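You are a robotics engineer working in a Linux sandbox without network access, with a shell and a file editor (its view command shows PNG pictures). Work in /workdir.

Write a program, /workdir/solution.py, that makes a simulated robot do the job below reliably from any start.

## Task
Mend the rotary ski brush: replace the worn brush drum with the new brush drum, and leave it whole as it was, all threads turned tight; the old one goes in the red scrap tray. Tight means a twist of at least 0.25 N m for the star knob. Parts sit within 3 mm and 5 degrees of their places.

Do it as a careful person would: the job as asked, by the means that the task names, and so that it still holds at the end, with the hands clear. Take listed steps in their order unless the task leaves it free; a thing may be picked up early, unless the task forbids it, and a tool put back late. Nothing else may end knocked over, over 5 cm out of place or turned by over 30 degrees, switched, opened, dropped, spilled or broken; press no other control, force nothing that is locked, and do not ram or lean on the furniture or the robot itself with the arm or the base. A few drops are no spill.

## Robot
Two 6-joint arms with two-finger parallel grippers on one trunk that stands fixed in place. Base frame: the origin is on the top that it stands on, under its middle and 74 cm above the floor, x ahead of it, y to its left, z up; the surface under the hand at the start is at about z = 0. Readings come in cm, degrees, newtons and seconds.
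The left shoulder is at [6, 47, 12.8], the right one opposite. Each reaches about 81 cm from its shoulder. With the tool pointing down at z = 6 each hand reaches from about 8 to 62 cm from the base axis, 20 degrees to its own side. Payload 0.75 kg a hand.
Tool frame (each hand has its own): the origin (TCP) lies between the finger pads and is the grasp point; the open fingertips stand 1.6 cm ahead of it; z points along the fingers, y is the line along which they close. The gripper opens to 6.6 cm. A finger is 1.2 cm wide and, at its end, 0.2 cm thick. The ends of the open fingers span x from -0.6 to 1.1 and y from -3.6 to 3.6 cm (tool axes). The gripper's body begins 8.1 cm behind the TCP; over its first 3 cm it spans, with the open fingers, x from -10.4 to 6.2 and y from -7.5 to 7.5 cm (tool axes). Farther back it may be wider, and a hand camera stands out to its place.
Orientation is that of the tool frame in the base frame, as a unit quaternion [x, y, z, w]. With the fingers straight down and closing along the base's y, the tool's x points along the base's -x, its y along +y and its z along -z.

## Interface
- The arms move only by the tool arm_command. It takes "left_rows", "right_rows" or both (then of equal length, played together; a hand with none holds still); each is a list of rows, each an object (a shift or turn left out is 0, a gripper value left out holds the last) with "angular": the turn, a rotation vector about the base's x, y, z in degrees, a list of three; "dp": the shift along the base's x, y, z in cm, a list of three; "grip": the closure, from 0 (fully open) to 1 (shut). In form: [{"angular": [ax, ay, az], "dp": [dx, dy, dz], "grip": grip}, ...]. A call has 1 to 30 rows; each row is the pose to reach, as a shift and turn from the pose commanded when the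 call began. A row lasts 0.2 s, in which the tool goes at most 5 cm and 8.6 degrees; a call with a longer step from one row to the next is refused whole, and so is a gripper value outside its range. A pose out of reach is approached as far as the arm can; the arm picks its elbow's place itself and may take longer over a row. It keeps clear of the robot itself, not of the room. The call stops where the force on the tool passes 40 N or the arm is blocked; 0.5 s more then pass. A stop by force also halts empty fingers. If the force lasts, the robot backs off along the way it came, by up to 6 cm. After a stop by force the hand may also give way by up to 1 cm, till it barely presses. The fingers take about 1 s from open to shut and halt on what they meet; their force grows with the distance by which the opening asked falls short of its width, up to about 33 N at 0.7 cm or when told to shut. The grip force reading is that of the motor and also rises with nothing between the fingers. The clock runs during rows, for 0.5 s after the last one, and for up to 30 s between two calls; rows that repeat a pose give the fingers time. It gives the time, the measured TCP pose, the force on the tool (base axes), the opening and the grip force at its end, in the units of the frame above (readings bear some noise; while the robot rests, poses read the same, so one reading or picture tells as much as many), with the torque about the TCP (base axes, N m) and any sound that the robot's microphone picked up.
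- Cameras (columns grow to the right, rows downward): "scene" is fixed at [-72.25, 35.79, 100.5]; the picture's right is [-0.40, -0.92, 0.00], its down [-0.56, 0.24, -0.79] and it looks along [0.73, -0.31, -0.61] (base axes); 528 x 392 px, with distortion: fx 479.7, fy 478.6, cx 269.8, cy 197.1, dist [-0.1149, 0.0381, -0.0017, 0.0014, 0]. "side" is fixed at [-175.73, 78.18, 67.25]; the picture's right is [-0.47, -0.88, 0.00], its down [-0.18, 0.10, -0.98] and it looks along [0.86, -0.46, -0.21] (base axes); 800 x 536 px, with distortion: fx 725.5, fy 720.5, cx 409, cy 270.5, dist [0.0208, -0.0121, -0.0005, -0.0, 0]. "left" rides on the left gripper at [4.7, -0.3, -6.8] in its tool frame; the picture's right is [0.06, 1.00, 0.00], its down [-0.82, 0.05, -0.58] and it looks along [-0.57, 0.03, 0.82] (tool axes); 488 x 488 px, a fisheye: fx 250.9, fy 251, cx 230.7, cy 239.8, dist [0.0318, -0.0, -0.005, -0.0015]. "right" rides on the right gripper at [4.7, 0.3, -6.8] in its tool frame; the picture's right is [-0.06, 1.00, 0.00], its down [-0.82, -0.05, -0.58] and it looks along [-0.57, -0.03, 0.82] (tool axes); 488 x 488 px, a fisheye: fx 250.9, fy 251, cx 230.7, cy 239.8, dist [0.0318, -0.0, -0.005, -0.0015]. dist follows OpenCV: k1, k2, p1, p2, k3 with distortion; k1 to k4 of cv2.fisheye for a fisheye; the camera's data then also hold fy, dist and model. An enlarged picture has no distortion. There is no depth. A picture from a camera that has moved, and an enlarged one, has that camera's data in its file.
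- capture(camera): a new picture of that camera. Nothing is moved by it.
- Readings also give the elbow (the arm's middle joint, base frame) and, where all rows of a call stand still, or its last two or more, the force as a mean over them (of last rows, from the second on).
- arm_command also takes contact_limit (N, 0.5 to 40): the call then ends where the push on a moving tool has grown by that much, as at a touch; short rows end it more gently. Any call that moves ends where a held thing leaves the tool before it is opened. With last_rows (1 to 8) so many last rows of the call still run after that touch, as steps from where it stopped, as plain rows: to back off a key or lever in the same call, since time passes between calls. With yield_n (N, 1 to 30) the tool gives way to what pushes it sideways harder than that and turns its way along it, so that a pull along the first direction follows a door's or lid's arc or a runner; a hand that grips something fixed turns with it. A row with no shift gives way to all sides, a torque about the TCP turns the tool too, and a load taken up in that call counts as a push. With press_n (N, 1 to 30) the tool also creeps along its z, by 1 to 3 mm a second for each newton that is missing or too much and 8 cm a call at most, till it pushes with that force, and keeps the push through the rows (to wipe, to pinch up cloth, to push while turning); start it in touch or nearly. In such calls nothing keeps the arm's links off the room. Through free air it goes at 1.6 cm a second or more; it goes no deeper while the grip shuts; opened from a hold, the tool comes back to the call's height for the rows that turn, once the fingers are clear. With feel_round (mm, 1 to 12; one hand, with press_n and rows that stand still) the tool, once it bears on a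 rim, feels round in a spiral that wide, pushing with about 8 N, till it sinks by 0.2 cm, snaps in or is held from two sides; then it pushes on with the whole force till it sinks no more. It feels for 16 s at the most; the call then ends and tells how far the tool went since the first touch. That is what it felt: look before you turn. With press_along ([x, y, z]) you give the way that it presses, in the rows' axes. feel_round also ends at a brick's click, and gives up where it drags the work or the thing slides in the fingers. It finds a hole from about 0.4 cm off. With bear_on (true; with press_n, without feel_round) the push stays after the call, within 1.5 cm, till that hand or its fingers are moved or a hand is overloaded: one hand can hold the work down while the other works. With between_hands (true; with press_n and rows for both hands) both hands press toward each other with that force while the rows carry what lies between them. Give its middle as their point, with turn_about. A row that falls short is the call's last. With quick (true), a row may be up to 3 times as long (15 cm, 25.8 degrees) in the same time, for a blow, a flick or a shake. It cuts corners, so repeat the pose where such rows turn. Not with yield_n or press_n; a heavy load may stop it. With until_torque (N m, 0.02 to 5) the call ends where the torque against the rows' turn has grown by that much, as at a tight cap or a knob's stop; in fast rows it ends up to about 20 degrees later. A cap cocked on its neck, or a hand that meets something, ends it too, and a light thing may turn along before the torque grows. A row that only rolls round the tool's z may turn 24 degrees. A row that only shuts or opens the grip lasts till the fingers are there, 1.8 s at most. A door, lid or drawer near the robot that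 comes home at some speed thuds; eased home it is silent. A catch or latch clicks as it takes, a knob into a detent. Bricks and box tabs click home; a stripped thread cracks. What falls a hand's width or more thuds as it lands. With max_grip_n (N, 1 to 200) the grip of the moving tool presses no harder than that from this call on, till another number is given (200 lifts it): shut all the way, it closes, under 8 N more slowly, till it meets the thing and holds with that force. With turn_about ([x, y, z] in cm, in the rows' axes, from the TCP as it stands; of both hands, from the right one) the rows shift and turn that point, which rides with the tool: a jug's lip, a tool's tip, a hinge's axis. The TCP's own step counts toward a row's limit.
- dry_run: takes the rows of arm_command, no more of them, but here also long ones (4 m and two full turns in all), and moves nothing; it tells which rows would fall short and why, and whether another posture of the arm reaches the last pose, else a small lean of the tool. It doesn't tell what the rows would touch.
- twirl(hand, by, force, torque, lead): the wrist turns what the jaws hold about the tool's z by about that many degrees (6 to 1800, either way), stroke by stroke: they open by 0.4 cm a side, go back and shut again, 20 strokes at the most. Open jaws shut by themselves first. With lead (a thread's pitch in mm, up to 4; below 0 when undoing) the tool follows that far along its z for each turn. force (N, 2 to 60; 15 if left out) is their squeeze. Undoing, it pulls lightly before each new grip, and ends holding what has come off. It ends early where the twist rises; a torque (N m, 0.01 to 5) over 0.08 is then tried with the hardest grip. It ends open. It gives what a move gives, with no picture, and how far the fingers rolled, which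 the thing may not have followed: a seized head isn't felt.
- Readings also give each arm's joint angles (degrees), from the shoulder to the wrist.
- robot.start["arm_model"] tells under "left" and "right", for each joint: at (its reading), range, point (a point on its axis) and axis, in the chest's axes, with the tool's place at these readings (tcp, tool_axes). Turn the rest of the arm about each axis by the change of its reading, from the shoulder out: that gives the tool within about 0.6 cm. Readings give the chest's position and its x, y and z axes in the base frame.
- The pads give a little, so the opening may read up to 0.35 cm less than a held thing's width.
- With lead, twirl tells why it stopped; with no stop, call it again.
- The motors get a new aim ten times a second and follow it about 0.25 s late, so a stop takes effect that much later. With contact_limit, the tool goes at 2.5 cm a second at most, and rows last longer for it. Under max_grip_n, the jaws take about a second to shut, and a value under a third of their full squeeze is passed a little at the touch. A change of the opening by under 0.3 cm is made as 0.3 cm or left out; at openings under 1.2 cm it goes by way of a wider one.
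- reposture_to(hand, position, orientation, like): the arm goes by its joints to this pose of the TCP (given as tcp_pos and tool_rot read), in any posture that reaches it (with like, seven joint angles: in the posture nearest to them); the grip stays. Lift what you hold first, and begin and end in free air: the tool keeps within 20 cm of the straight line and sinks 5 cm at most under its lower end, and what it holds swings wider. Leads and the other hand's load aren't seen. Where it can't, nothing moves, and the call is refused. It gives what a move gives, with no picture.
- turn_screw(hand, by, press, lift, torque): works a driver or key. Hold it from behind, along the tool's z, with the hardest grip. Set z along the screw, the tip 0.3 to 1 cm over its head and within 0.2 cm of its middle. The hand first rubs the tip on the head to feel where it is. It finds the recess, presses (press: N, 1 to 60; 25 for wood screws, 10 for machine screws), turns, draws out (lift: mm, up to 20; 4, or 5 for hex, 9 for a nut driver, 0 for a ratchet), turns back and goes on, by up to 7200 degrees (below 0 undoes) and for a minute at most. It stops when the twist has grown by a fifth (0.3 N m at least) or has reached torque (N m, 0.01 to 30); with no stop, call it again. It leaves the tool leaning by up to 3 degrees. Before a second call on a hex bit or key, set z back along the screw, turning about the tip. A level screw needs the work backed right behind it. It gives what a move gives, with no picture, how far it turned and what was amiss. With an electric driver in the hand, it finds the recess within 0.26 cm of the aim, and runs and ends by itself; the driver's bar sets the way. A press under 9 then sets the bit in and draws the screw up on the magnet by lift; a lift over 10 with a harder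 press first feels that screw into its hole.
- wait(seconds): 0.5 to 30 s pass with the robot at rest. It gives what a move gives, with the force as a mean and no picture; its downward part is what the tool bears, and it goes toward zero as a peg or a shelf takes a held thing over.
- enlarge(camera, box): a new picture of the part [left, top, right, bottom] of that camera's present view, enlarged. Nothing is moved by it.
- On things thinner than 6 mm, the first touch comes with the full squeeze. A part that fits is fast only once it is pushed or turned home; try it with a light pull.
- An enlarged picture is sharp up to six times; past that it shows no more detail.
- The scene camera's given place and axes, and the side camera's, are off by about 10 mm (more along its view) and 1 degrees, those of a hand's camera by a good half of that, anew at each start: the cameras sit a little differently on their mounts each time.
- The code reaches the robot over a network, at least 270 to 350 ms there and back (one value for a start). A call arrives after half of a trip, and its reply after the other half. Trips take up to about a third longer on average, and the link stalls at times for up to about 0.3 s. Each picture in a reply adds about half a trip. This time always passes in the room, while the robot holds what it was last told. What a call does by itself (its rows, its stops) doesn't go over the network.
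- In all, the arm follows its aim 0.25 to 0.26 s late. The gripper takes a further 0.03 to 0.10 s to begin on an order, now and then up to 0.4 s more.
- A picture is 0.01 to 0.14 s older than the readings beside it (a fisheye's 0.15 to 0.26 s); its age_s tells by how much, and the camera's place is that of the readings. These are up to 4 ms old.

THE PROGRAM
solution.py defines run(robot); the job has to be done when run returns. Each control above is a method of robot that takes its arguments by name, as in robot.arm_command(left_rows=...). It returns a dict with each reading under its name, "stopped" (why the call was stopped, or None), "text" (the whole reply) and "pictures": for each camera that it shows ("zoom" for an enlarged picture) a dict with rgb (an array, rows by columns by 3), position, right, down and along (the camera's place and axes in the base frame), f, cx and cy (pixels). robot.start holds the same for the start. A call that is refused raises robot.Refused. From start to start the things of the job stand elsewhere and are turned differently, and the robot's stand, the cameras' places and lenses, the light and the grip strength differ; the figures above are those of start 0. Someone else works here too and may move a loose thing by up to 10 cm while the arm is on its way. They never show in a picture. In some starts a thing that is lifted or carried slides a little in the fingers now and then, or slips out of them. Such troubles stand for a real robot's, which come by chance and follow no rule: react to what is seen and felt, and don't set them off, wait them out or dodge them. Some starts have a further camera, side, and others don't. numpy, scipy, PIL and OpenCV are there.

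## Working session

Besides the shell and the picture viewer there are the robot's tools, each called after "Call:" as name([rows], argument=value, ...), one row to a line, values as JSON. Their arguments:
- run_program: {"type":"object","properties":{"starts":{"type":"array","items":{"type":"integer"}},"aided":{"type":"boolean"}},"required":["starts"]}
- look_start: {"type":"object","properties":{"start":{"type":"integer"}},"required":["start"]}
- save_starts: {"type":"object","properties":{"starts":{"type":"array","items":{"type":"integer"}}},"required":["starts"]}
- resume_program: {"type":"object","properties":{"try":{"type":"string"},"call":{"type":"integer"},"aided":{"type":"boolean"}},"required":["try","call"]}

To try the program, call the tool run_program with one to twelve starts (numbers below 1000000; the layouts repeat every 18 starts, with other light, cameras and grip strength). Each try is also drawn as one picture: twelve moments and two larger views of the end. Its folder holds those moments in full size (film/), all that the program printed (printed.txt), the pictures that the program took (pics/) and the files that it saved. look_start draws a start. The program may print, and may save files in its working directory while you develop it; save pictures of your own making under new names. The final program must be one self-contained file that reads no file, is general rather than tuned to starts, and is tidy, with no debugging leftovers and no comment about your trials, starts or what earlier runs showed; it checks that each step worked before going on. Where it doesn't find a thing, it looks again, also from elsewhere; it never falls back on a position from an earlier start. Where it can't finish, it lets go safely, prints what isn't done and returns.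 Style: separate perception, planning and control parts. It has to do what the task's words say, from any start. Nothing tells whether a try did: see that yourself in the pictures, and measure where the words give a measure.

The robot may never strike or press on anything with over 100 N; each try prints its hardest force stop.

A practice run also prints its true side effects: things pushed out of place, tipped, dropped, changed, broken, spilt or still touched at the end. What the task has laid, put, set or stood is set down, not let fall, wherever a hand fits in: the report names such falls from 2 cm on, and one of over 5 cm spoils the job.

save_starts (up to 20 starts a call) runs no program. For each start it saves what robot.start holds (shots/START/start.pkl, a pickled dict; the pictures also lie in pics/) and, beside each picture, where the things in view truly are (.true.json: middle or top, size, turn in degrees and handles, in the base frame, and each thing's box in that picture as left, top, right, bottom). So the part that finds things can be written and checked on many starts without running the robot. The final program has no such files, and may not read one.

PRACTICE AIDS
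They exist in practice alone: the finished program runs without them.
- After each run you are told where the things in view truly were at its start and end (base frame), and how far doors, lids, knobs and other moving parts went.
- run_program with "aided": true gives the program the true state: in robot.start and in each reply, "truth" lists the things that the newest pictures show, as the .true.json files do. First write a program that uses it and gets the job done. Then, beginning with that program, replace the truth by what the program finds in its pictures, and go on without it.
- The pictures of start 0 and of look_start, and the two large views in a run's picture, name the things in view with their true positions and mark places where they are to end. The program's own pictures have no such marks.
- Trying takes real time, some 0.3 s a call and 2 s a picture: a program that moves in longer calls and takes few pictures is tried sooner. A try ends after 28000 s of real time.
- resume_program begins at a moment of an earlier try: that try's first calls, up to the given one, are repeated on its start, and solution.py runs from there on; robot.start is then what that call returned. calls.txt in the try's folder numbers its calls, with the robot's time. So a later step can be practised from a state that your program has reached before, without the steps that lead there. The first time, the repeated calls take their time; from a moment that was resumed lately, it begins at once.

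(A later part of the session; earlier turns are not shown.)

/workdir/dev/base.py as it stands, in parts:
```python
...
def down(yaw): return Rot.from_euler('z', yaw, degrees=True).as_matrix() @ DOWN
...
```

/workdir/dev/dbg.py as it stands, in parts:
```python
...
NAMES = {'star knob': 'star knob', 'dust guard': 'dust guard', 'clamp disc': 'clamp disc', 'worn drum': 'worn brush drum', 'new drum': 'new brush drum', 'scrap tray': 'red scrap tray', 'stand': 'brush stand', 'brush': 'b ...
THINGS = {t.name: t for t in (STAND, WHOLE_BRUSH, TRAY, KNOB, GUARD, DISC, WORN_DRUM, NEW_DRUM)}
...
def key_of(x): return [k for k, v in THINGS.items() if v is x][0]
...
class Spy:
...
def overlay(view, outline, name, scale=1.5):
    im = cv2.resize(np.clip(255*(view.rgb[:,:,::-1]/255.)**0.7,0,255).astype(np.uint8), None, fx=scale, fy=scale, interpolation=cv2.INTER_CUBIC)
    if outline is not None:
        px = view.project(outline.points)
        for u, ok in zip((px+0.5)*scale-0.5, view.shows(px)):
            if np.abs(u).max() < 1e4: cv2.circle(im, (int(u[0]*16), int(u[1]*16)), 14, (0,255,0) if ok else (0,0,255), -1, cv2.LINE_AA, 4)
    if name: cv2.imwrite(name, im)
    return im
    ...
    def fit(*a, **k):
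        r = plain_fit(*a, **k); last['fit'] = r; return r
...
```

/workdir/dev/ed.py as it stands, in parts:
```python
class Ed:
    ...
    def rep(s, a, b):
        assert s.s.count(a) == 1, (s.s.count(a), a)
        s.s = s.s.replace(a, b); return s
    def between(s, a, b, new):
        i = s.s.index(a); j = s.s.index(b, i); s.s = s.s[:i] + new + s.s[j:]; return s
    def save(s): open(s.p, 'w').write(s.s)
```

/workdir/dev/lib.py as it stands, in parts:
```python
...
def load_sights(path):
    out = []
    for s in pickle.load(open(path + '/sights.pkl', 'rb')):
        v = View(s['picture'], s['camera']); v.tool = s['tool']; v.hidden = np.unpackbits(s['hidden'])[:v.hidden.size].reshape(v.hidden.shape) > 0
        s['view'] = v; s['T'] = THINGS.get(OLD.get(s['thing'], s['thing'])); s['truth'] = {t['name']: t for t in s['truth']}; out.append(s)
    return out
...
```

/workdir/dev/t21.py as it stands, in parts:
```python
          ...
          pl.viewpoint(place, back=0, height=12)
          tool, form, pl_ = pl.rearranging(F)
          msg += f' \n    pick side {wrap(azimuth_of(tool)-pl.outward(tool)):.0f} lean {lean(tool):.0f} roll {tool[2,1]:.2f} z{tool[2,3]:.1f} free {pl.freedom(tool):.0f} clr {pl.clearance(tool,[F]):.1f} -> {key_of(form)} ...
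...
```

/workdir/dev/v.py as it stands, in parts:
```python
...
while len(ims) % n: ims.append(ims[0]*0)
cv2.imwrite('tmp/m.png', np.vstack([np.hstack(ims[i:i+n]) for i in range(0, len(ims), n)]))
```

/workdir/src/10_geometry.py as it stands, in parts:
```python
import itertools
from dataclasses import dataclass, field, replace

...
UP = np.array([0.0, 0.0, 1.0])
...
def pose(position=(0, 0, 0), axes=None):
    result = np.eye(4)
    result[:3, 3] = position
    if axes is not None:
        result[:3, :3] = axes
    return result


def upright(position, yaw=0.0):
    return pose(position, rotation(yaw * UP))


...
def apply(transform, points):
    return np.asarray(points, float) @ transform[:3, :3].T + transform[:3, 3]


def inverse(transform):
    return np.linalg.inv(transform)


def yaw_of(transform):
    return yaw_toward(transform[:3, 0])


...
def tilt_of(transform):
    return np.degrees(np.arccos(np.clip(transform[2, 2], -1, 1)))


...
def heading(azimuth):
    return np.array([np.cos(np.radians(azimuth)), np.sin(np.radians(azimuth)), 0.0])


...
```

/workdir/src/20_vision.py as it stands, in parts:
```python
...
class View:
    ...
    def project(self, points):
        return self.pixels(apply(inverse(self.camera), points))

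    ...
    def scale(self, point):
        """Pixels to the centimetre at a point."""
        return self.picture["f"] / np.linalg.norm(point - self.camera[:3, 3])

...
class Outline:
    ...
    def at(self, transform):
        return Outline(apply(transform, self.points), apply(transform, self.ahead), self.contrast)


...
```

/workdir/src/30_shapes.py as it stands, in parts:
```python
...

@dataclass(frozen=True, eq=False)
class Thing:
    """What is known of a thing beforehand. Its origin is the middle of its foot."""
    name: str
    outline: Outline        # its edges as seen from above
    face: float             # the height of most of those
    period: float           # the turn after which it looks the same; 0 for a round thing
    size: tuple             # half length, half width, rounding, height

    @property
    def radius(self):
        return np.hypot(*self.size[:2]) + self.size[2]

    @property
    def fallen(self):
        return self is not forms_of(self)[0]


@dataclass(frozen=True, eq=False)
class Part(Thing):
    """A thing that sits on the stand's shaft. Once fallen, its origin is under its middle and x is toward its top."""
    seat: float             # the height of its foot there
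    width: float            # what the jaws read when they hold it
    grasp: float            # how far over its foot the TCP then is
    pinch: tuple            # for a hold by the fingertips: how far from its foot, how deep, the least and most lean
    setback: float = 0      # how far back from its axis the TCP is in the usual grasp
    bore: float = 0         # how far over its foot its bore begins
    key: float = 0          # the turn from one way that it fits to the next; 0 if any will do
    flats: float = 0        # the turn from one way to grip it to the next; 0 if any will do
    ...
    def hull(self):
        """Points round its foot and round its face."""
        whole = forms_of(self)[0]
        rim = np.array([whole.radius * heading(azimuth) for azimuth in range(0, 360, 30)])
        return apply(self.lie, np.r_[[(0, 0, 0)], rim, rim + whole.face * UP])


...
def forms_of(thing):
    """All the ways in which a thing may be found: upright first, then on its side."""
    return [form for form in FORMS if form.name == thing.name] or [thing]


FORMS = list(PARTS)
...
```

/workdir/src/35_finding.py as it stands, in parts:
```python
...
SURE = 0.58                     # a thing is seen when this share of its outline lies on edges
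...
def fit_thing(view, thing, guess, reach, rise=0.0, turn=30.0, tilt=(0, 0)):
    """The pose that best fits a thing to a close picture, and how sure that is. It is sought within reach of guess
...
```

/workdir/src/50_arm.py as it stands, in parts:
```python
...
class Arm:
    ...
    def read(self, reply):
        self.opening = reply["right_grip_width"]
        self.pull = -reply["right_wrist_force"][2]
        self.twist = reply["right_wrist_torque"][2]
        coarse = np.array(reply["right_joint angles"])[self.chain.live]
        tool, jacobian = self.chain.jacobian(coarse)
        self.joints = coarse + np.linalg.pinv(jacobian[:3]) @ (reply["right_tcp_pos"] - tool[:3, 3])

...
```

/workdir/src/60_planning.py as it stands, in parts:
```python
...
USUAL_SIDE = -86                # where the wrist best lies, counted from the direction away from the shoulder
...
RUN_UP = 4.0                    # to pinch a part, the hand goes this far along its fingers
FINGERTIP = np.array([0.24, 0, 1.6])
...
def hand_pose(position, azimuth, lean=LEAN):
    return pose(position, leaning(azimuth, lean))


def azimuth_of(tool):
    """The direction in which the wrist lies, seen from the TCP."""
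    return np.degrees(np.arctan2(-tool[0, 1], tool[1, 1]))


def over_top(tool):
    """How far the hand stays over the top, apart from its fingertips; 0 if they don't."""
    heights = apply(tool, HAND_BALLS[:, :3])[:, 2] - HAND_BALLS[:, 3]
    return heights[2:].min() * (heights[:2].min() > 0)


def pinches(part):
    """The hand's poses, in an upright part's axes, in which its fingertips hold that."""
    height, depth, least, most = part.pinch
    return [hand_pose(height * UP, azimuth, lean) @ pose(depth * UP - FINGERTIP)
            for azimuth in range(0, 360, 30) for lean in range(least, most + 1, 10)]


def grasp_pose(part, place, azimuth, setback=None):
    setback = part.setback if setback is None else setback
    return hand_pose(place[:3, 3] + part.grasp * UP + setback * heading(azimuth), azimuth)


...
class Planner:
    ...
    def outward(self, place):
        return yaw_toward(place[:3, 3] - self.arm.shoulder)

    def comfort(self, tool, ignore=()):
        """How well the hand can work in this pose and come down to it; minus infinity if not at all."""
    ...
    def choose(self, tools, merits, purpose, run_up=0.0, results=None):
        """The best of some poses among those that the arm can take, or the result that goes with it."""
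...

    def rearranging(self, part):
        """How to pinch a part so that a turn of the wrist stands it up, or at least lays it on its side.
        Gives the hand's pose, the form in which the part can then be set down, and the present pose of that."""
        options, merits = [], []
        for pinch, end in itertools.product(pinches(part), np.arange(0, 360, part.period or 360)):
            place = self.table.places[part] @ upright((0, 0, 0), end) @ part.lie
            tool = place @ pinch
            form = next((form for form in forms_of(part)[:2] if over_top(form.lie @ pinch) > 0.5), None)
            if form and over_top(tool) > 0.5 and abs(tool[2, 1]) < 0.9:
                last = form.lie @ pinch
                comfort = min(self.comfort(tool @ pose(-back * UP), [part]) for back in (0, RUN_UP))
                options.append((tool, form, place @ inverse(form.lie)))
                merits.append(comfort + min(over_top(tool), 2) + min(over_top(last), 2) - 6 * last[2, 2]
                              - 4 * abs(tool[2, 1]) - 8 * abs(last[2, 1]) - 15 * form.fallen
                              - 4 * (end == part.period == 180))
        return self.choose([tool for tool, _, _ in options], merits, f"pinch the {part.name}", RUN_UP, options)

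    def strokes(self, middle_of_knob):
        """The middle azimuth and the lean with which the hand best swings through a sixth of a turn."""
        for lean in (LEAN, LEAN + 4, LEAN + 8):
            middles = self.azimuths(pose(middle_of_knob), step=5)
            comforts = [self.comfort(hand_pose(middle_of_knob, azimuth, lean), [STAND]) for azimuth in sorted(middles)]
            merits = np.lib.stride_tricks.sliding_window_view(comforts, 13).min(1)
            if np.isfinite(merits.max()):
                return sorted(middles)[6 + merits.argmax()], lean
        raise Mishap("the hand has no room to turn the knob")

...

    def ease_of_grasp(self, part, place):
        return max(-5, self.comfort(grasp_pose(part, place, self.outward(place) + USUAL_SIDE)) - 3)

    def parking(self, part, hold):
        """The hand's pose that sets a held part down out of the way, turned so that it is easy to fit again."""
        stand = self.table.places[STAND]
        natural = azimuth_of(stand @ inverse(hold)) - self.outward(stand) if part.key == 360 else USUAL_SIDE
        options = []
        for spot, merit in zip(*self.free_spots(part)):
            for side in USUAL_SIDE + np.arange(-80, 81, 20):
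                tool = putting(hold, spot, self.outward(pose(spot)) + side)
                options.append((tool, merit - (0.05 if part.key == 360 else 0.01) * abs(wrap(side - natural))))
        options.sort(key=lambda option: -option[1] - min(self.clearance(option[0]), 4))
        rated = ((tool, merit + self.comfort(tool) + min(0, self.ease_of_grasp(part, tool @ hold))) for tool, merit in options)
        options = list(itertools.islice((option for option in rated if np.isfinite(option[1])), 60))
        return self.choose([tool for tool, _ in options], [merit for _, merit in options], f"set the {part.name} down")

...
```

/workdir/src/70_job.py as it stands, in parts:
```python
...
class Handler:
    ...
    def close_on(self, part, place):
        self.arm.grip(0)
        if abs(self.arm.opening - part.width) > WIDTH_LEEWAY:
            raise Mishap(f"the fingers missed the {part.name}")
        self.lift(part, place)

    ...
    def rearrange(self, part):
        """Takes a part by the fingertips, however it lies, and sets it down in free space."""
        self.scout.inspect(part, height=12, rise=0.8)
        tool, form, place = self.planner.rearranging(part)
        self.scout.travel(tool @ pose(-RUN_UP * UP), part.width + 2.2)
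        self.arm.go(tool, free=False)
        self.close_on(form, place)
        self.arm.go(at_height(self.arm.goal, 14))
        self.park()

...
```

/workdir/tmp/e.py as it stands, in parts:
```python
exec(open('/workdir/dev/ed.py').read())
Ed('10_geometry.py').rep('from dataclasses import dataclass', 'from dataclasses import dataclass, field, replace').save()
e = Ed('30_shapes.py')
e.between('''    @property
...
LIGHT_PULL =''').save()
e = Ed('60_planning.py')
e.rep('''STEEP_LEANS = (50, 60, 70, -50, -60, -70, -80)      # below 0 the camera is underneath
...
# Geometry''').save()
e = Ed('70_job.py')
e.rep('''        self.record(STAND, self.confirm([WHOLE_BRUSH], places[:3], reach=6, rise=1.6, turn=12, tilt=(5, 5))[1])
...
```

```bash
cd /workdir && cat dev/ed.py && python3 - <<'EOF'
import sys; sys.path.insert(0, 'dev')
from ed import Ed
Ed('10_geometry.py').rep('import itertools\n', 'import functools\nimport itertools\n').save()
Ed('30_shapes.py').rep('''        """Points round its foot and round its face."""''', '''        """The middle of its foot and of its top, and points round its foot and round its face."""''').rep(
 'np.r_[[(0, 0, 0)], rim, rim + whole.face * UP]', 'np.r_[[0 * UP, whole.size[3] * UP], rim, rim + whole.face * UP]').save()
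e = Ed('60_planning.py')
e.between('def pinches(part):', 'def grasp_pose(', '''@dataclass
class Pinch:
    """A way to hold a part by the fingertips, so that a turn of the wrist brings it into another form."""
    tool: np.ndarray        # the hand's pose, in the axes of the part's place
    form: Part
    hold: np.ndarray        # the pose of that form in the tool's axes
    merit: float


@functools.lru_cache(maxsize=None)
def pinches(part):
    """The pinches that stand a part up, or at least lay it on its side, from the best down."""
    height, depth, least, most = part.pinch
    options = []
    for azimuth, lean in itertools.product(range(0, 360, 30), range(least, most + 1, 10)):
        hand = hand_pose(height * UP, azimuth, lean) @ pose(depth * UP - FINGERTIP)
        form = next((form for form in forms_of(part)[:2] if over_top(form.lie @ hand) > 0.5), None)
        for turn in range(0, 360, part.period if part.fallen else 360):
            tool = upright((0, 0, 0), turn) @ part.lie @ hand
            if form and over_top(tool) > 0.5 and abs(tool[2, 1]) < 0.9:
                last = form.lie @ hand
                merit = (min(over_top(tool), 2) + min(over_top(last), 2) - 4 * abs(tool[2, 1]) - 8 * abs(last[2, 1])
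                         - 6 * last[2, 2] - 15 * form.fallen - 4 * (turn == part.period == 180))
                options.append(Pinch(tool, form, inverse(last), merit))
    return sorted(options, key=lambda pinch: -pinch.merit)


def grasp_pose(''')
e.between('    def rearranging(self, part):', '    def strokes(', '''    def pinching(self, part):
        """The best pinch for a part where it now is."""
        tools = [self.table.places[part] @ pinch.tool for pinch in pinches(part)]
        merits = [pinch.merit + min(self.comfort(tool @ pose(-back * UP), [part]) for back in (0, RUN_UP))
                  for tool, pinch in zip(tools, pinches(part))]
        return self.choose(tools, merits, f"pinch the {part.name}", RUN_UP, pinches(part))

    def strokes(''')
e.between('    def ease_of_grasp(', '    def parking(', '''    def ease_of_grasp(self, part, place):
        """How much harder than usual it would be to take a part up again from a place."""
        if part.fallen:
            tools = [place @ pinch.tool for pinch in pinches(part)[:4] if not pinch.form.fallen]
        else:
            tools = [grasp_pose(part, place, self.outward(place) + USUAL_SIDE)]
        return min(0, max(map(self.comfort, tools)) - 3)

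    def parking(''')
e.rep('min(0, self.ease_of_grasp(part, tool @ hold))', 'self.ease_of_grasp(part, tool @ hold)').save()
e = Ed('70_job.py')
e.rep('''        tool, form, place = self.planner.rearranging(part)
''', '''        pinch = self.planner.pinching(part)
        tool = self.table.places[part] @ pinch.tool
''').rep('self.close_on(form, place)', 'self.close_on(pinch.form, tool @ pinch.hold)').save()
EOF
grep -n "def grasp_pose\|def strokes\|def parking" -A1 src/60_planning.py
sed -i 's/tool, form, pl_ = pl.rearranging(F)/pc = pl.pinching(F); tool = table.places[F] @ pc.tool; form = pc.form; pl_ = tool @ pc.hold/' dev/t21.py
cat > dev/t25.py <<'EOF'
exec(open('/workdir/dev/lib.py').read())
lean = lambda t: np.degrees(np.arctan2(-(t[:3,2] @ heading(azimuth_of(t))), -t[2,2]))
for f in FORMS:
    P = pinches(f); print(key_of(f), np.round(f.size,1), len(P), [(round(azimuth_of(p.tool)), round(lean(p.tool)), round(p.tool[2,1],1), key_of(p.form)[:5], round(lean(inverse(p.hold))), round(p.merit,1)) for p in P[:6]])
EOF
python3 dev/t25.py | sed 's/np.float64//g'
```

```text
class Ed:
    def __init__(s, p): s.p = '/workdir/src/' + p if '/' not in p else p; s.s = open(s.p).read()
    def rep(s, a, b):
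        assert s.s.count(a) == 1, (s.s.count(a), a)
        s.s = s.s.replace(a, b); return s
    def between(s, a, b, new):
        i = s.s.index(a); j = s.s.index(b, i); s.s = s.s[:i] + new + s.s[j:]; return s
    def save(s): open(s.p, 'w').write(s.s)
61:def grasp_pose(def grasp_pose(part, place, azimuth, setback=None):
62-    setback = part.setback if setback is None else setback
--
163:    def strokes(    def strokes(self, middle_of_knob):
164-        """The middle azimuth and the lean with which the hand best swings through a sixth of a turn."""
--
212:    def parking(    def parking(self, part, hold):
213-        """The hand's pose that sets a held part down out of the way, turned so that it is easy to fit again."""Traceback (most recent call last):
  File "/workdir/dev/t25.py", line 1, in <module>
    exec(open('/workdir/dev/lib.py').read())
    ~~~~^^^^^^^^^^^^^^^^^^^^^^^^^^^^^^^^^^^^
  File "<string>", line 2, in <module>
  File "/workdir/src/60_planning.py", line 61
    def grasp_pose(def grasp_pose(part, place, azimuth, setback=None):
                   ^^^
SyntaxError: invalid syntax
```

```bash
cd /workdir && sed -i 's/def grasp_pose(def grasp_pose(/def grasp_pose(/; s/    def strokes(    def strokes(/    def strokes(/; s/    def parking(    def parking(/    def parking(/' src/60_planning.py && python3 dev/t25.py | sed 's/np.float64//g'
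```

```text
star knob [0.  0.  2.1 2.3] 120 [(-150, 0, (0.0), 'star ', 0, (10.0)), (0, 0, (0.0), 'star ', 0, (10.0)), (30, 0, (0.0), 'star ', 0, (10.0)), (60, 0, (0.0), 'star ', 0, (10.0)), (90, 0, (0.0), 'star ', 0, (10.0)), (120, 0, (0.0), 'star ', 0, (10.0))]
dust guard [0.  0.  3.9 9.2] 192 [(-150, 0, (0.0), 'dust ', 0, (10.0)), (0, 0, (0.0), 'dust ', 0, (10.0)), (30, 0, (0.0), 'dust ', 0, (10.0)), (60, 0, (0.0), 'dust ', 0, (10.0)), (90, 0, (0.0), 'dust ', 0, (10.0)), (120, 0, (0.0), 'dust ', 0, (10.0))]
clamp disc [0.  0.  2.2 1.2] 120 [(-150, 0, (0.0), 'clamp', 0, (10.0)), (0, 0, (0.0), 'clamp', 0, (10.0)), (30, 0, (0.0), 'clamp', 0, (10.0)), (60, 0, (0.0), 'clamp', 0, (10.0)), (90, 0, (0.0), 'clamp', 0, (10.0)), (120, 0, (0.0), 'clamp', 0, (10.0))]
worn drum [0.  0.  2.7 7. ] 144 [(-150, 0, (0.0), 'worn ', 0, (10.0)), (0, 0, (0.0), 'worn ', 0, (10.0)), (30, 0, (0.0), 'worn ', 0, (10.0)), (60, 0, (0.0), 'worn ', 0, (10.0)), (90, 0, (0.0), 'worn ', 0, (10.0)), (120, 0, (0.0), 'worn ', 0, (10.0))]
new drum [0.  0.  2.7 7. ] 144 [(-150, 0, (0.0), 'new d', 0, (10.0)), (0, 0, (0.0), 'new d', 0, (10.0)), (30, 0, (0.0), 'new d', 0, (10.0)), (60, 0, (0.0), 'new d', 0, (10.0)), (90, 0, (0.0), 'new d', 0, (10.0)), (120, 0, (0.0), 'new d', 0, (10.0))]
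Gback [4.6 3.9 0.  7.8] 30 [(-180, -60, (0.0), 'dust ', 30, (8.8)), (0, 50, (0.0), 'dust ', -40, (8.6)), (-180, -50, (0.0), 'dust ', 40, (8.6)), (-180, -40, (0.0), 'dust ', 50, (7.9)), (0, 40, (0.0), 'dust ', -50, (7.9)), (-180, -30, (0.0), 'dust ', 60, (7.0))]
Gface [4.6 3.9 0.  4.8] 9 [(180, -44, (0.0), 'dust ', 40, (8.6)), (0, 44, (-0.0), 'dust ', -40, (8.5)), (180, -34, (0.0), 'dust ', 50, (7.9)), (0, 34, (-0.0), 'dust ', -50, (7.9)), (180, -24, (0.0), 'dust ', 60, (7.0)), (0, 24, (-0.0), 'dust ', -60, (7.0))]
Wside [3.5 2.7 0.  5.4] 40 [(180, -50, (0.0), 'worn ', 40, (8.4)), (180, -40, (0.0), 'worn ', 50, (7.9)), (0, 40, (0.0), 'worn ', -50, (7.9)), (0, 50, (0.0), 'worn ', -40, (7.4)), (0, 30, (0.0), 'worn ', -60, (6.9)), (0, -50, (0.0), 'worn ', 40, (4.4))]
Wprop [4.3 2.7 0.  7.7] 76 [(180, -55, (0.0), 'worn ', 10, (9.9)), (180, -45, (0.0), 'worn ', 20, (9.6)), (0, 45, (0.0), 'worn ', -20, (9.6)), (0, 35, (0.0), 'worn ', -30, (9.2)), (180, -35, (0.0), 'worn ', 30, (9.2)), (0, 55, (0.0), 'worn ', -10, (9.1))]
Nside [3.5 2.7 0.  5.4] 40 [(180, -50, (0.0), 'new d', 40, (8.4)), (180, -40, (0.0), 'new d', 50, (7.9)), (0, 40, (0.0), 'new d', -50, (7.9)), (0, 50, (0.0), 'new d', -40, (7.4)), (0, 30, (0.0), 'new d', -60, (6.9)), (0, -50, (0.0), 'new d', 40, (4.4))]
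Nprop [4.3 2.7 0.  7.7] 76 [(180, -55, (0.0), 'new d', 10, (9.9)), (180, -45, (0.0), 'new d', 20, (9.6)), (0, 45, (0.0), 'new d', -20, (9.6)), (0, 35, (0.0), 'new d', -30, (9.2)), (180, -35, (0.0), 'new d', 30, (9.2)), (0, 55, (0.0), 'new d', -10, (9.1))]
Kside [1.2 2.1 0.  3.9] 22 [(180, -50, (0.0), 'star ', 40, (8.1)), (0, 50, (-0.0), 'star ', -40, (7.2)), (0, 40, (-0.0), 'star ', -50, (7.2)), (180, 0, (0.0), 'Kside', 0, (-5.0)), (0, 0, (-0.0), 'Kside', 0, (-5.0)), (180, -10, (0.0), 'Kside', -10, (-5.1))]
Ktip [2.2 2.1 0.  3.8] 44 [(0, 40, (-0.0), 'star ', -10, (9.9)), (180, -40, (0.0), 'star ', 10, (9.9)), (180, -30, (0.0), 'star ', 20, (9.6)), (0, 30, (-0.0), 'star ', -20, (9.6)), (180, -50, (0.0), 'star ', 0, (9.6)), (180, -20, (0.0), 'star ', 30, (9.2))]
Kinv [2.1 2.1 0.  2.3] 12 [(0, 40, (-0.0), 'Kside', -50, (-8.3)), (60, 40, (-0.0), 'Kside', -50, (-8.3)), (120, 40, (-0.0), 'Kside', -50, (-8.3)), (-180, 40, (-0.0), 'Kside', -50, (-8.3)), (-120, 40, (-0.0), 'Kside', -50, (-8.3)), (-60, 40, (-0.0), 'Kside', -50, (-8.3))]
Dprop [2.2 2.2 0.  3. ] 62 [(0, 27, (0.0), 'clamp', 0, (10.0)), (180, -27, (0.0), 'clamp', 0, (10.0)), (0, 17, (0.0), 'clamp', -10, (9.9)), (180, -37, (0.0), 'clamp', -10, (9.9)), (0, 37, (0.0), 'clamp', 10, (9.9)), (180, -17, (0.0), 'clamp', 10, (9.9))]
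```

```bash
cd /workdir && (timeout 570 python3 dev/t21.py 1 Gback Gface Nside Nprop > tmp/a.txt 2>&1 &) ; timeout 570 python3 dev/t21.py 1 Kside Ktip Kinv Dprop; sleep 5; cat tmp/a.txt
```

```text
Kside 126 [ 19.91 -27.76] -170 room 4 
    pick side -45 lean -10 roll 0.00 z3.1 free 14 clr 3.0 -> Kside | park [ 30.67 -43.73] z3.1 side -47 lean -10 roll 0.00 free 35 low 2.7 j6 54>59 
    pick side 132 lean 40 roll -0.00 z2.6 free 23 clr 3.0 -> star knob | park [ 25.15 -51.21] z2.6 side -88 lean -50 roll -0.00 free 20 low 3.0 j6 -82>150 | repick -5.9 19s
Kside 127 [ 14.15 -22.2 ]  169 room 4 
    pick side -83 lean 10 roll 0.00 z3.0 free 11 clr 1.5 -> Kside | park [ 25. -18.] z3.0 side -126 lean 10 roll 0.00 free 24 low 2.7 j6 72>115 
    pick side 52 lean 40 roll -0.00 z2.6 free 4 clr 3.2 -> star knob | park [ 48.21 -35.84] z2.6 side -26 lean -50 roll 0.00 free 40 low 3.0 j6 -38>123 | repick 1.6 52s
== Kside 8 8 [2, 2, 2, 2, 1, 2, 1, 1]
Ktip 126 [ 32.95 -43.02]  -16 room 8 
    pick side -44 lean 17 roll -0.38 z2.9 free 49 clr 3.1 -> star knob | park [ 25.04 -49.58] z2.8 side -87 lean -30 roll -0.00 free 30 low 3.0 j6 49>132 | repick 3.7 10s
Ktip 127 [ 12.49 -28.03]    8 room 3 
    pick side -82 lean 6 roll -0.38 z3.0 free 8 clr 1.1 -> star knob | park [ 27.2  -47.41] z2.7 side -108 lean -40 roll 0.00 free 23 low 3.0 j6 81>149 | repick -4.7 28s
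Ktip 131 [ 11.13 -29.77]   22 room 4 
    pick side -49 lean 20 roll -0.00 z2.9 free 17 clr 1.1 -> star knob | park [ 50.86 -33.61] z2.8 side -87 lean -30 roll 0.00 free 37 low 3.0 j6 38>114 | repick -inf 11s
== Ktip 8 8 [1, 1, 1, 1, 1, 1, 1, 1]
Kinv 126 [ 32.62 -41.94] -123 room 8 
    pick side -14 lean -40 roll 0.00 z1.8 free 15 clr 2.3 -> Kside | park [ 23.23 -42.62] z2.4 side -84 lean 50 roll 0.00 free 35 low 2.7 j6 46>25 
    pick side -90 lean -50 roll 0.00 z2.8 free 15 clr 2.0 -> star knob | park [ 15.88 -32.45] z2.4 side -83 lean 40 roll -0.00 free 33 low 3.0 j6 140>31 | repick 1.3 30s
Kinv 127 [ 18.76 -19.69]   38 room 5 MISHAP NoRoom('the hand has no room to pinch the star knob')
Kinv 128 [ 33.9 -39.2]  -41 room 5 
    pick side 3 lean -40 roll 0.00 z1.8 free 18 clr 2.4 -> Kside | park [ 25.11 -38.65] z2.4 side -104 lean 50 roll 0.00 free 31 low 2.7 j6 -13>32 
    pick side 70 lean 40 roll -0.00 z2.6 free 22 clr 1.7 -> star knob | park [ 24.99 -47.2 ] z2.6 side -88 lean -50 roll 0.00 free 19 low 3.0 j6 -39>151 | repick -2.6 27s
Kinv 132 [ 26.88 -37.82]  -54 room 12 
    pick side -79 lean -40 roll 0.00 z1.8 free 19 clr 5.9 -> Kside | park [ 25.1  -28.65] z2.4 side -125 lean 50 roll 0.00 free 29 low 2.7 j6 123>41 
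    pick side 52 lean 40 roll -0.00 z2.6 free 13 clr 3.2 -> star knob | park [ 48.89 -43.2 ] z2.6 side -87 lean -50 roll 0.00 free 36 low 3.0 j6 -33>126 | repick -4.1 11s
== Kinv 7 8 [2, 2, 2, 2, 2, 2, 2]
Dprop 126 [ 21.18 -22.77]   54 room 3 
    pick side -32 lean 4 roll -0.23 z2.9 free 12 clr 1.0 -> clamp disc | park [ 25.02 -49.78] z2.1 side -87 lean -20 roll 0.00 free 29 low 3.0 j6 39>119 | repick 3.9 6s
Dprop 127 [ 37.73 -29.53]   27 room 4 
    pick side -1 lean 7 roll 0.00 z2.9 free 47 clr -0.1 -> clamp disc | park [ 27.   -47.78] z2.1 side -87 lean -20 roll -0.00 free 32 low 3.0 j6 1>119 | repick 4.0 7s
== Dprop 8 8 [1, 1, 1, 1, 1, 1, 1, 1]
Gback 126 [ 15.55 -30.26]  -71 room 9 
    pick side -117 lean 54 roll -0.50 z4.4 free 31 clr 1.5 -> dust guard | park [ 37.08 -53.48] z9.6 side -87 lean -40 roll -0.00 free 49 low 2.7 j6 72>122 | repick 11.4 4s
Gback 127 [ 30.22 -41.45]  -10 room 6 
    pick side -19 lean 34 roll 0.50 z4.6 free 44 clr 2.8 -> dust guard | park [ 36.35 -53.48] z9.4 side -27 lean -60 roll -0.00 free 22 low 2.7 j6 -12>124 | repick 9.0 5s
Gback 129 [ 39.43 -50.06]   32 room 10 
    pick side -146 lean -20 roll 0.00 z5.0 free 22 clr 5.5 -> dust guard | park [ 38.02 -50.54] z8.8 side -145 lean 70 roll -0.00 free 25 low 3.0 j6 150>34 | repick -4.2 5s
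== Gback 8 8 [1, 1, 1, 1, 1, 1, 1, 1]
Gface 126 [ 24.63 -43.61]   71 room 9 
    pick side 51 lean 4 roll -0.00 z2.7 free 34 clr 3.8 -> dust guard | park [ 35.36 -59.02] z9.0 side -88 lean -80 roll -0.00 free 27 low 3.0 j6 -48>144 | repick -5.7 10s
Gface 127 [ 35.21 -49.48]  -16 room 10 
    pick side -10 lean 4 roll -0.00 z2.7 free 59 clr 5.4 -> dust guard | park [ 37.5  -53.09] z9.0 side -108 lean -80 roll -0.00 free 16 low 3.0 j6 9>145 | repick -5.0 28s
Gface 129 [ 24.37 -38.94]  105 room 6 MISHAP NoRoom('the hand has no room to pinch the dust guard')
Gface 130 [ 28.24 -34.98]    2 room 5 
    pick side -22 lean 24 roll -0.00 z2.5 free 48 clr 0.9 -> dust guard | park [ 36.92 -45.17] z9.4 side -88 lean -60 roll 0.00 free 34 low 2.6 j6 17>137 | repick -4.0 8s
Gface 131 [ 17.7  -35.89]    8 room 5 MISHAP NoRoom('the hand has no room to pinch the dust guard')
== Gface 6 8 [1, 1, 1, 1, 1, 1]
Nside 126 [10.18 -4.62] -174 room 6 
    pick side -79 lean 30 roll 0.00 z2.8 free 3 clr 1.4 -> Nside | park [ 25.43 -45.34] z2.8 side -128 lean 30 roll 0.00 free 20 low 3.0 j6 62>72 
    pick side -128 lean -40 roll 0.00 z3.0 free 16 clr 2.1 -> new drum | park [ 15.22 -30.21] z4.5 side -105 lean 50 roll 0.00 free 29 low 3.0 j6 151>35 | repick 10.5 23s
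Nside 127 [ 19.13 -21.78] -153 room 4 
    pick side -34 lean 30 roll 0.00 z2.8 free 23 clr 1.1 -> new drum | park [ 34.96 -27.97] z4.9 side -66 lean -60 roll -0.00 free 13 low 3.0 j6 24>137 | repick 11.4 23s
== Nside 8 8 [2, 1, 1, 1, 1, 1, 1, 1]
Nprop 126 [ 14.8  -10.51]   46 room 6 
    pick side 150 lean -15 roll 0.00 z4.5 free 4 clr 3.4 -> new drum | park [ 15.22 -30.21] z4.5 side -105 lean 50 roll 0.00 free 29 low 3.0 j6 -155>35 | repick 10.5 8s
Nprop 127 [ 14.31 -22.13]  -45 room 4 
    pick side -113 lean 15 roll 0.00 z4.4 free 18 clr 3.0 -> new drum | park [ 35. -28.] z4.9 side -66 lean -50 roll 0.00 free 17 low 3.0 j6 97>128 | repick 11.4 12s
== Nprop 8 8 [1, 1, 1, 2, 1, 1, 2, 1]
```

```bash
cd /workdir && cat > dev/t26.py <<'EOF'
exec(open('/workdir/dev/lib.py').read())
# sights taken by search/confirm (turn=180) or of fallen forms: identify again with the present forms
for run in sorted(glob.glob('runs/'+sys.argv[1]+'_*')):
    if not os.path.exists(run+'/sights.pkl'): continue
    S = load_sights(run); done = set()
    for k, s in enumerate(S):
        T = s['T']
        if T is None or not isinstance(T, Part) or s['n'] in done: continue
        if not (s['k'].get('turn') == 180 or T.fallen): continue
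        done.add(s['n']); tr = s['truth'].get(NAMES[T.name])
        forms = forms_of(T) if s['k'].get('turn') == 180 else [T]
        fits = [(key_of(f), *fit_thing(s['view'], f, s['guess'], **s['k'])) for f in forms]
        best = max(fits, key=lambda fit: fit[2] + 0.1 * (fit[2] > SURE and not THINGS[fit[0]].fallen))
        d = np.linalg.norm(best[1][:2,3] - tr['centre'][:2]) if tr else -1
        print(run[5:], k, ' '.join(f'{n[:5]}:{q:.2f}' for n, _, q in fits), '=>', best[0] if best[2] > SURE else None, f"| true tilt {tr.get('tilt')} z{tr['centre'][2]} off {d:.1f} guessoff {np.linalg.norm(s['guess'][:2,3] - tr['centre'][:2]):.1f}" if tr else '', flush=True)
EOF
(timeout 570 python3 dev/t26.py 037 > tmp/a.txt 2>&1 &) ; timeout 570 python3 dev/t26.py 036; sleep 3; cat tmp/a.txt
```

```text
036_start108 23 dust :0.22 Gback:0.00 Gface:0.87 => Gface | true tilt 84 z2.4 off 0.7 guessoff 0.8
036_start108 27 Gface:0.78 => Gface | true tilt 84 z2.4 off 0.6 guessoff 0.7
036_start108 34 clamp:0.76 Dprop:0.00 => clamp disc | true tilt 0 z0.6 off 0.8 guessoff 0.8
036_start108 51 new d:0.94 Nside:0.16 Nprop:0.28 => new drum | true tilt 0 z3.5 off 1.0 guessoff 1.0
036_start108 67 dust :0.22 Gback:0.00 Gface:0.84 => Gface | true tilt 84 z2.4 off 0.5 guessoff 0.4
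036_start108 71 Gface:0.86 => Gface | true tilt 84 z2.4 off 0.5 guessoff 0.5
036_start108 73 Gface:0.86 => Gface | true tilt 84 z2.4 off 0.5 guessoff 0.5
036_start108 75 Gface:0.86 => Gface | true tilt 84 z2.4 off 0.5 guessoff 0.4
036_start108 95 star :0.03 Kside:0.03 Ktip:0.02 Kinv:0.00 => None | true tilt 90 z1.8 off 52.1 guessoff 51.7
036_start108 96 star :0.00 Kside:0.39 Ktip:0.45 Kinv:0.14 => None | true tilt 90 z1.8 off 25.8 guessoff 27.9
036_start108 97 star :0.14 Kside:0.16 Ktip:0.21 Kinv:0.19 => None | true tilt 90 z1.8 off 29.1 guessoff 30.2
036_start108 98 star :0.00 Kside:0.68 Ktip:0.26 Kinv:0.00 => Kside | true tilt 90 z1.8 off 0.7 guessoff 1.5
036_start108 99 star :0.00 Kside:0.28 Ktip:0.21 Kinv:0.17 => None | true tilt 90 z1.8 off 64.6 guessoff 64.1
036_start108 100 star :0.00 Kside:0.38 Ktip:0.24 Kinv:0.13 => None | true tilt 90 z1.8 off 57.0 guessoff 57.4
036_start108 101 star :0.00 Kside:0.41 Ktip:0.22 Kinv:0.20 => None | true tilt 90 z1.8 off 61.6 guessoff 58.2
036_start108 102 star :0.00 Kside:0.37 Ktip:0.20 Kinv:0.17 => None | true tilt 90 z1.8 off 59.9 guessoff 55.9
036_start108 103 star :0.00 Kside:0.47 Ktip:0.27 Kinv:0.16 => None | true tilt 90 z1.8 off 59.2 guessoff 55.8
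036_start108 104 star :0.03 Kside:0.10 Ktip:0.17 Kinv:0.00 => None | true tilt 90 z1.8 off 19.8 guessoff 18.1
036_start108 105 star :0.01 Kside:0.02 Ktip:0.02 Kinv:0.00 => None | true tilt 90 z1.8 off 39.2 guessoff 40.0
036_start108 106 star :0.00 Kside:0.18 Ktip:0.33 Kinv:0.12 => None | true tilt 90 z1.8 off 19.1 guessoff 17.1
036_start108 107 star :0.16 Kside:0.52 Ktip:0.31 Kinv:0.00 => None | true tilt 90 z1.8 off 28.8 guessoff 31.0
036_start108 108 star :0.00 Kside:0.39 Ktip:0.50 Kinv:0.23 => None | true tilt 90 z1.8 off 25.4 guessoff 27.0
036_start108 109 star :0.00 Kside:0.44 Ktip:0.18 Kinv:0.15 => None | true tilt 90 z1.8 off 59.3 guessoff 56.2
036_start108 112 star :0.12 Kside:0.31 Ktip:0.27 Kinv:0.13 => None | true tilt 90 z1.8 off 18.8 guessoff 21.4
036_start108 113 star :0.00 Kside:0.00 Ktip:0.44 Kinv:0.15 => None | true tilt 90 z1.8 off 25.6 guessoff 27.8
036_start108 114 star :0.00 Kside:0.45 Ktip:0.14 Kinv:0.11 => None | true tilt 90 z1.8 off 18.3 guessoff 17.2
036_start108 115 star :0.20 Kside:0.61 Ktip:0.23 Kinv:0.00 => Kside | true tilt 90 z1.8 off 0.6 guessoff 1.5
036_start108 116 star :0.02 Kside:0.19 Ktip:0.09 Kinv:0.00 => None | true tilt 90 z1.8 off 30.8 guessoff 33.7
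036_start108 117 star :0.11 Kside:0.40 Ktip:0.18 Kinv:0.00 => None | true tilt 90 z1.8 off 13.7 guessoff 16.4
036_start108 118 star :0.00 Kside:0.00 Ktip:0.29 Kinv:0.20 => None | true tilt 90 z1.8 off 60.1 guessoff 57.4
036_start108 119 star :0.00 Kside:0.44 Ktip:0.32 Kinv:0.18 => None | true tilt 90 z1.8 off 60.3 guessoff 56.7
036_start108 120 star :0.00 Kside:0.64 Ktip:0.28 Kinv:0.16 => Kside | true tilt 90 z1.8 off 61.8 guessoff 57.5
036_start108 121 star :0.03 Kside:0.11 Ktip:0.17 Kinv:0.00 => None | true tilt 90 z1.8 off 20.0 guessoff 18.1
036_start108 122 star :0.01 Kside:0.02 Ktip:0.01 Kinv:0.00 => None | true tilt 90 z1.8 off 39.4 guessoff 39.9
036_start108 125 star :0.02 Kside:0.02 Ktip:0.02 Kinv:0.00 => None | true tilt 90 z1.8 off 32.2 guessoff 32.7
036_start108 126 star :0.07 Kside:0.51 Ktip:0.22 Kinv:0.15 => None | true tilt 90 z1.8 off 26.8 guessoff 25.0
036_start108 127 star :0.24 Kside:0.70 Ktip:0.24 Kinv:0.00 => Kside | true tilt 90 z1.8 off 0.7 guessoff 1.5
036_start108 128 star :0.14 Kside:0.40 Ktip:0.24 Kinv:0.00 => None | true tilt 90 z1.8 off 14.2 guessoff 16.6
036_start108 129 star :0.00 Kside:0.39 Ktip:0.24 Kinv:0.18 => None | true tilt 90 z1.8 off 61.6 guessoff 58.1
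036_start108 130 star :0.00 Kside:0.40 Ktip:0.28 Kinv:0.15 => None | true tilt 90 z1.8 off 57.2 guessoff 55.9
036_start108 131 star :0.00 Kside:0.41 Ktip:0.24 Kinv:0.19 => None | true tilt 90 z1.8 off 59.2 guessoff 56.5
036_start108 132 star :0.00 Kside:0.43 Ktip:0.20 Kinv:0.13 => None | true tilt 90 z1.8 off 59.4 guessoff 55.6
036_start108 133 star :0.22 Kside:0.31 Ktip:0.28 Kinv:0.00 => None | true tilt 90 z1.8 off 26.3 guessoff 24.2
036_start108 134 star :0.21 Kside:0.45 Ktip:0.31 Kinv:0.00 => None | true tilt 90 z1.8 off 27.6 guessoff 27.2
036_start108 135 star :0.12 Kside:0.16 Ktip:0.26 Kinv:0.00 => None | true tilt 90 z1.8 off 20.6 guessoff 16.9
036_start108 136 star :0.13 Kside:0.50 Ktip:0.31 Kinv:0.00 => None | true tilt 90 z1.8 off 28.8 guessoff 31.1
036_start108 139 star :0.02 Kside:0.04 Ktip:0.03 Kinv:0.00 => None | true tilt 90 z1.8 off 36.7 guessoff 39.6
036_start108 140 star :0.02 Kside:0.02 Ktip:0.03 Kinv:0.00 => None | true tilt 90 z1.8 off 37.8 guessoff 38.6
036_start108 141 star :0.24 Kside:0.62 Ktip:0.22 Kinv:0.00 => Kside | true tilt 90 z1.8 off 0.9 guessoff 2.2
036_start108 142 star :0.14 Kside:0.41 Ktip:0.30 Kinv:0.00 => None | true tilt 90 z1.8 off 14.0 guessoff 16.5
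036_start108 143 star :0.00 Kside:0.38 Ktip:0.30 Kinv:0.16 => None | true tilt 90 z1.8 off 58.2 guessoff 57.0
036_start108 144 star :0.00 Kside:0.17 Ktip:0.21 Kinv:0.15 => None | true tilt 90 z1.8 off 58.3 guessoff 55.8
036_start108 145 star :0.00 Kside:0.43 Ktip:0.38 Kinv:0.12 => None | true tilt 90 z1.8 off 58.9 guessoff 55.8
036_start108 146 star :0.00 Kside:0.42 Ktip:0.23 Kinv:0.13 => None | true tilt 90 z1.8 off 59.4 guessoff 56.8
036_start108 147 star :0.23 Kside:0.36 Ktip:0.40 Kinv:0.00 => None | true tilt 90 z1.8 off 23.4 guessoff 24.3
036_start108 148 star :0.03 Kside:0.35 Ktip:0.21 Kinv:0.00 => None | true tilt 90 z1.8 off 14.8 guessoff 16.9
036_start108 149 star :0.12 Kside:0.40 Ktip:0.22 Kinv:0.00 => None | true tilt 90 z1.8 off 14.7 guessoff 16.9
036_start108 150 star :0.11 Kside:0.30 Ktip:0.25 Kinv:0.09 => None | true tilt 90 z1.8 off 18.8 guessoff 21.2
036_start108 153 star :0.00 Kside:0.48 Ktip:0.24 Kinv:0.24 => None | true tilt 90 z1.8 off 60.8 guessoff 58.3
036_start108 154 star :0.20 Kside:0.70 Ktip:0.21 Kinv:0.00 => Kside | true tilt 90 z1.8 off 0.7 guessoff 1.4
036_start108 155 star :0.16 Kside:0.40 Ktip:0.09 Kinv:0.00 => None | true tilt 90 z1.8 off 13.9 guessoff 16.5
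036_start108 156 star :0.00 Kside:0.74 Ktip:0.32 Kinv:0.17 => Kside | true tilt 90 z1.8 off 60.5 guessoff 57.4
036_start108 157 star :0.22 Kside:0.38 Ktip:0.25 Kinv:0.18 => None | true tilt 90 z1.8 off 29.0 guessoff 25.9
036_start108 158 star :0.00 Kside:0.38 Ktip:0.31 Kinv:0.15 => None | true tilt 90 z1.8 off 58.5 guessoff 56.6
037_start127 43 clamp:0.74 Dprop:0.92 => Dprop | true tilt 0 z0.6 off 0.2 guessoff 0.3
037_start127 48 clamp:0.70 Dprop:0.88 => Dprop | true tilt 0 z0.6 off 0.2 guessoff 0.4
037_start127 53 clamp:0.77 Dprop:0.94 => Dprop | true tilt 0 z0.6 off 0.2 guessoff 0.4
037_start127 58 clamp:0.74 Dprop:0.90 => Dprop | true tilt 0 z0.6 off 0.3 guessoff 0.3
037_start133 41 clamp:0.76 Dprop:0.90 => Dprop | true tilt 0 z0.6 off 0.7 guessoff 0.8
037_start135 36 new d:0.97 Nside:0.10 Nprop:0.30 => new drum | true tilt 0 z3.5 off 0.2 guessoff 0.1
037_start135 41 new d:0.00 Nside:1.00 Nprop:0.34 => Nside | true tilt 90 z2.7 off 0.1 guessoff 0.1
037_start135 44 Nside:1.00 => Nside | true tilt 90 z2.7 off 0.1 guessoff 0.2
037_start135 47 new d:0.95 Nside:0.20 Nprop:0.30 => new drum | true tilt 180 z3.5 off 0.1 guessoff 0.1
037_start137 45 clamp:0.85 Dprop:0.94 => clamp disc | true tilt 0 z0.6 off 0.5 guessoff 0.4
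```

```bash
cd /workdir && cat > dev/t23.py <<'EOF'
exec(open('/workdir/dev/lib.py').read())
ims = []; cache = {}
for a in sys.argv[1:]:
    run, k, name = (a + ':').split(':')[:3]
    if run not in cache: cache[run] = load_sights('runs/'+run.replace('_', '_start'))
    s = cache[run][int(k)]; T = THINGS[name] if name else s['T']; v = s['view']
    f, q = fit_thing(v, T, s['guess'], **s['k'])
    print(k, key_of(T), round(q, 2), f[:3,3], 'yaw', round(yaw_of(f), 1), 'tilt', round(tilt_of(f), 1))
    c = v.project(apply(f, T.face*UP)); R = int(1.35*T.radius*v.scale(apply(f, T.face*UP)))
    im = overlay(v, T.outline.at(f), None, 2); M = np.float32([[125/R, 0, 250-c[0]*250/R], [0, 125/R, 250-c[1]*250/R]])
    ims.append(cv2.warpAffine(im, M, (500, 500), flags=cv2.INTER_AREA))
n = min(len(ims), 3)
while len(ims) % n: ims.append(ims[0]*0)
cv2.imwrite('tmp/m.png', np.vstack([np.hstack(ims[i:i+n]) for i in range(0, len(ims), n)]))
EOF
python3 dev/t23.py "037_127:43:clamp disc" 037_127:43:Dprop 036_108:98:Kside 036_108:115:Kside 036_108:120:Kside 036_108:156:Kside
```

```text
43 clamp disc 0.74 [ 44.37 -27.6   -0.04] yaw 0.1 tilt 0.0
43 Dprop 0.92 [ 44.45 -27.67  -0.86] yaw -55.4 tilt 8.9
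98 Kside 0.68 [ 10.53 -23.28   0.22] yaw -48.8 tilt 2.0
115 Kside 0.61 [ 10.54 -23.22   0.19] yaw -49.0 tilt 4.8
120 Kside 0.64 [ 50.62 -69.52  -0.82] yaw -45.9 tilt 14.0
156 Kside 0.74 [ 53.52 -64.93   0.77] yaw -46.0 tilt 5.0
```

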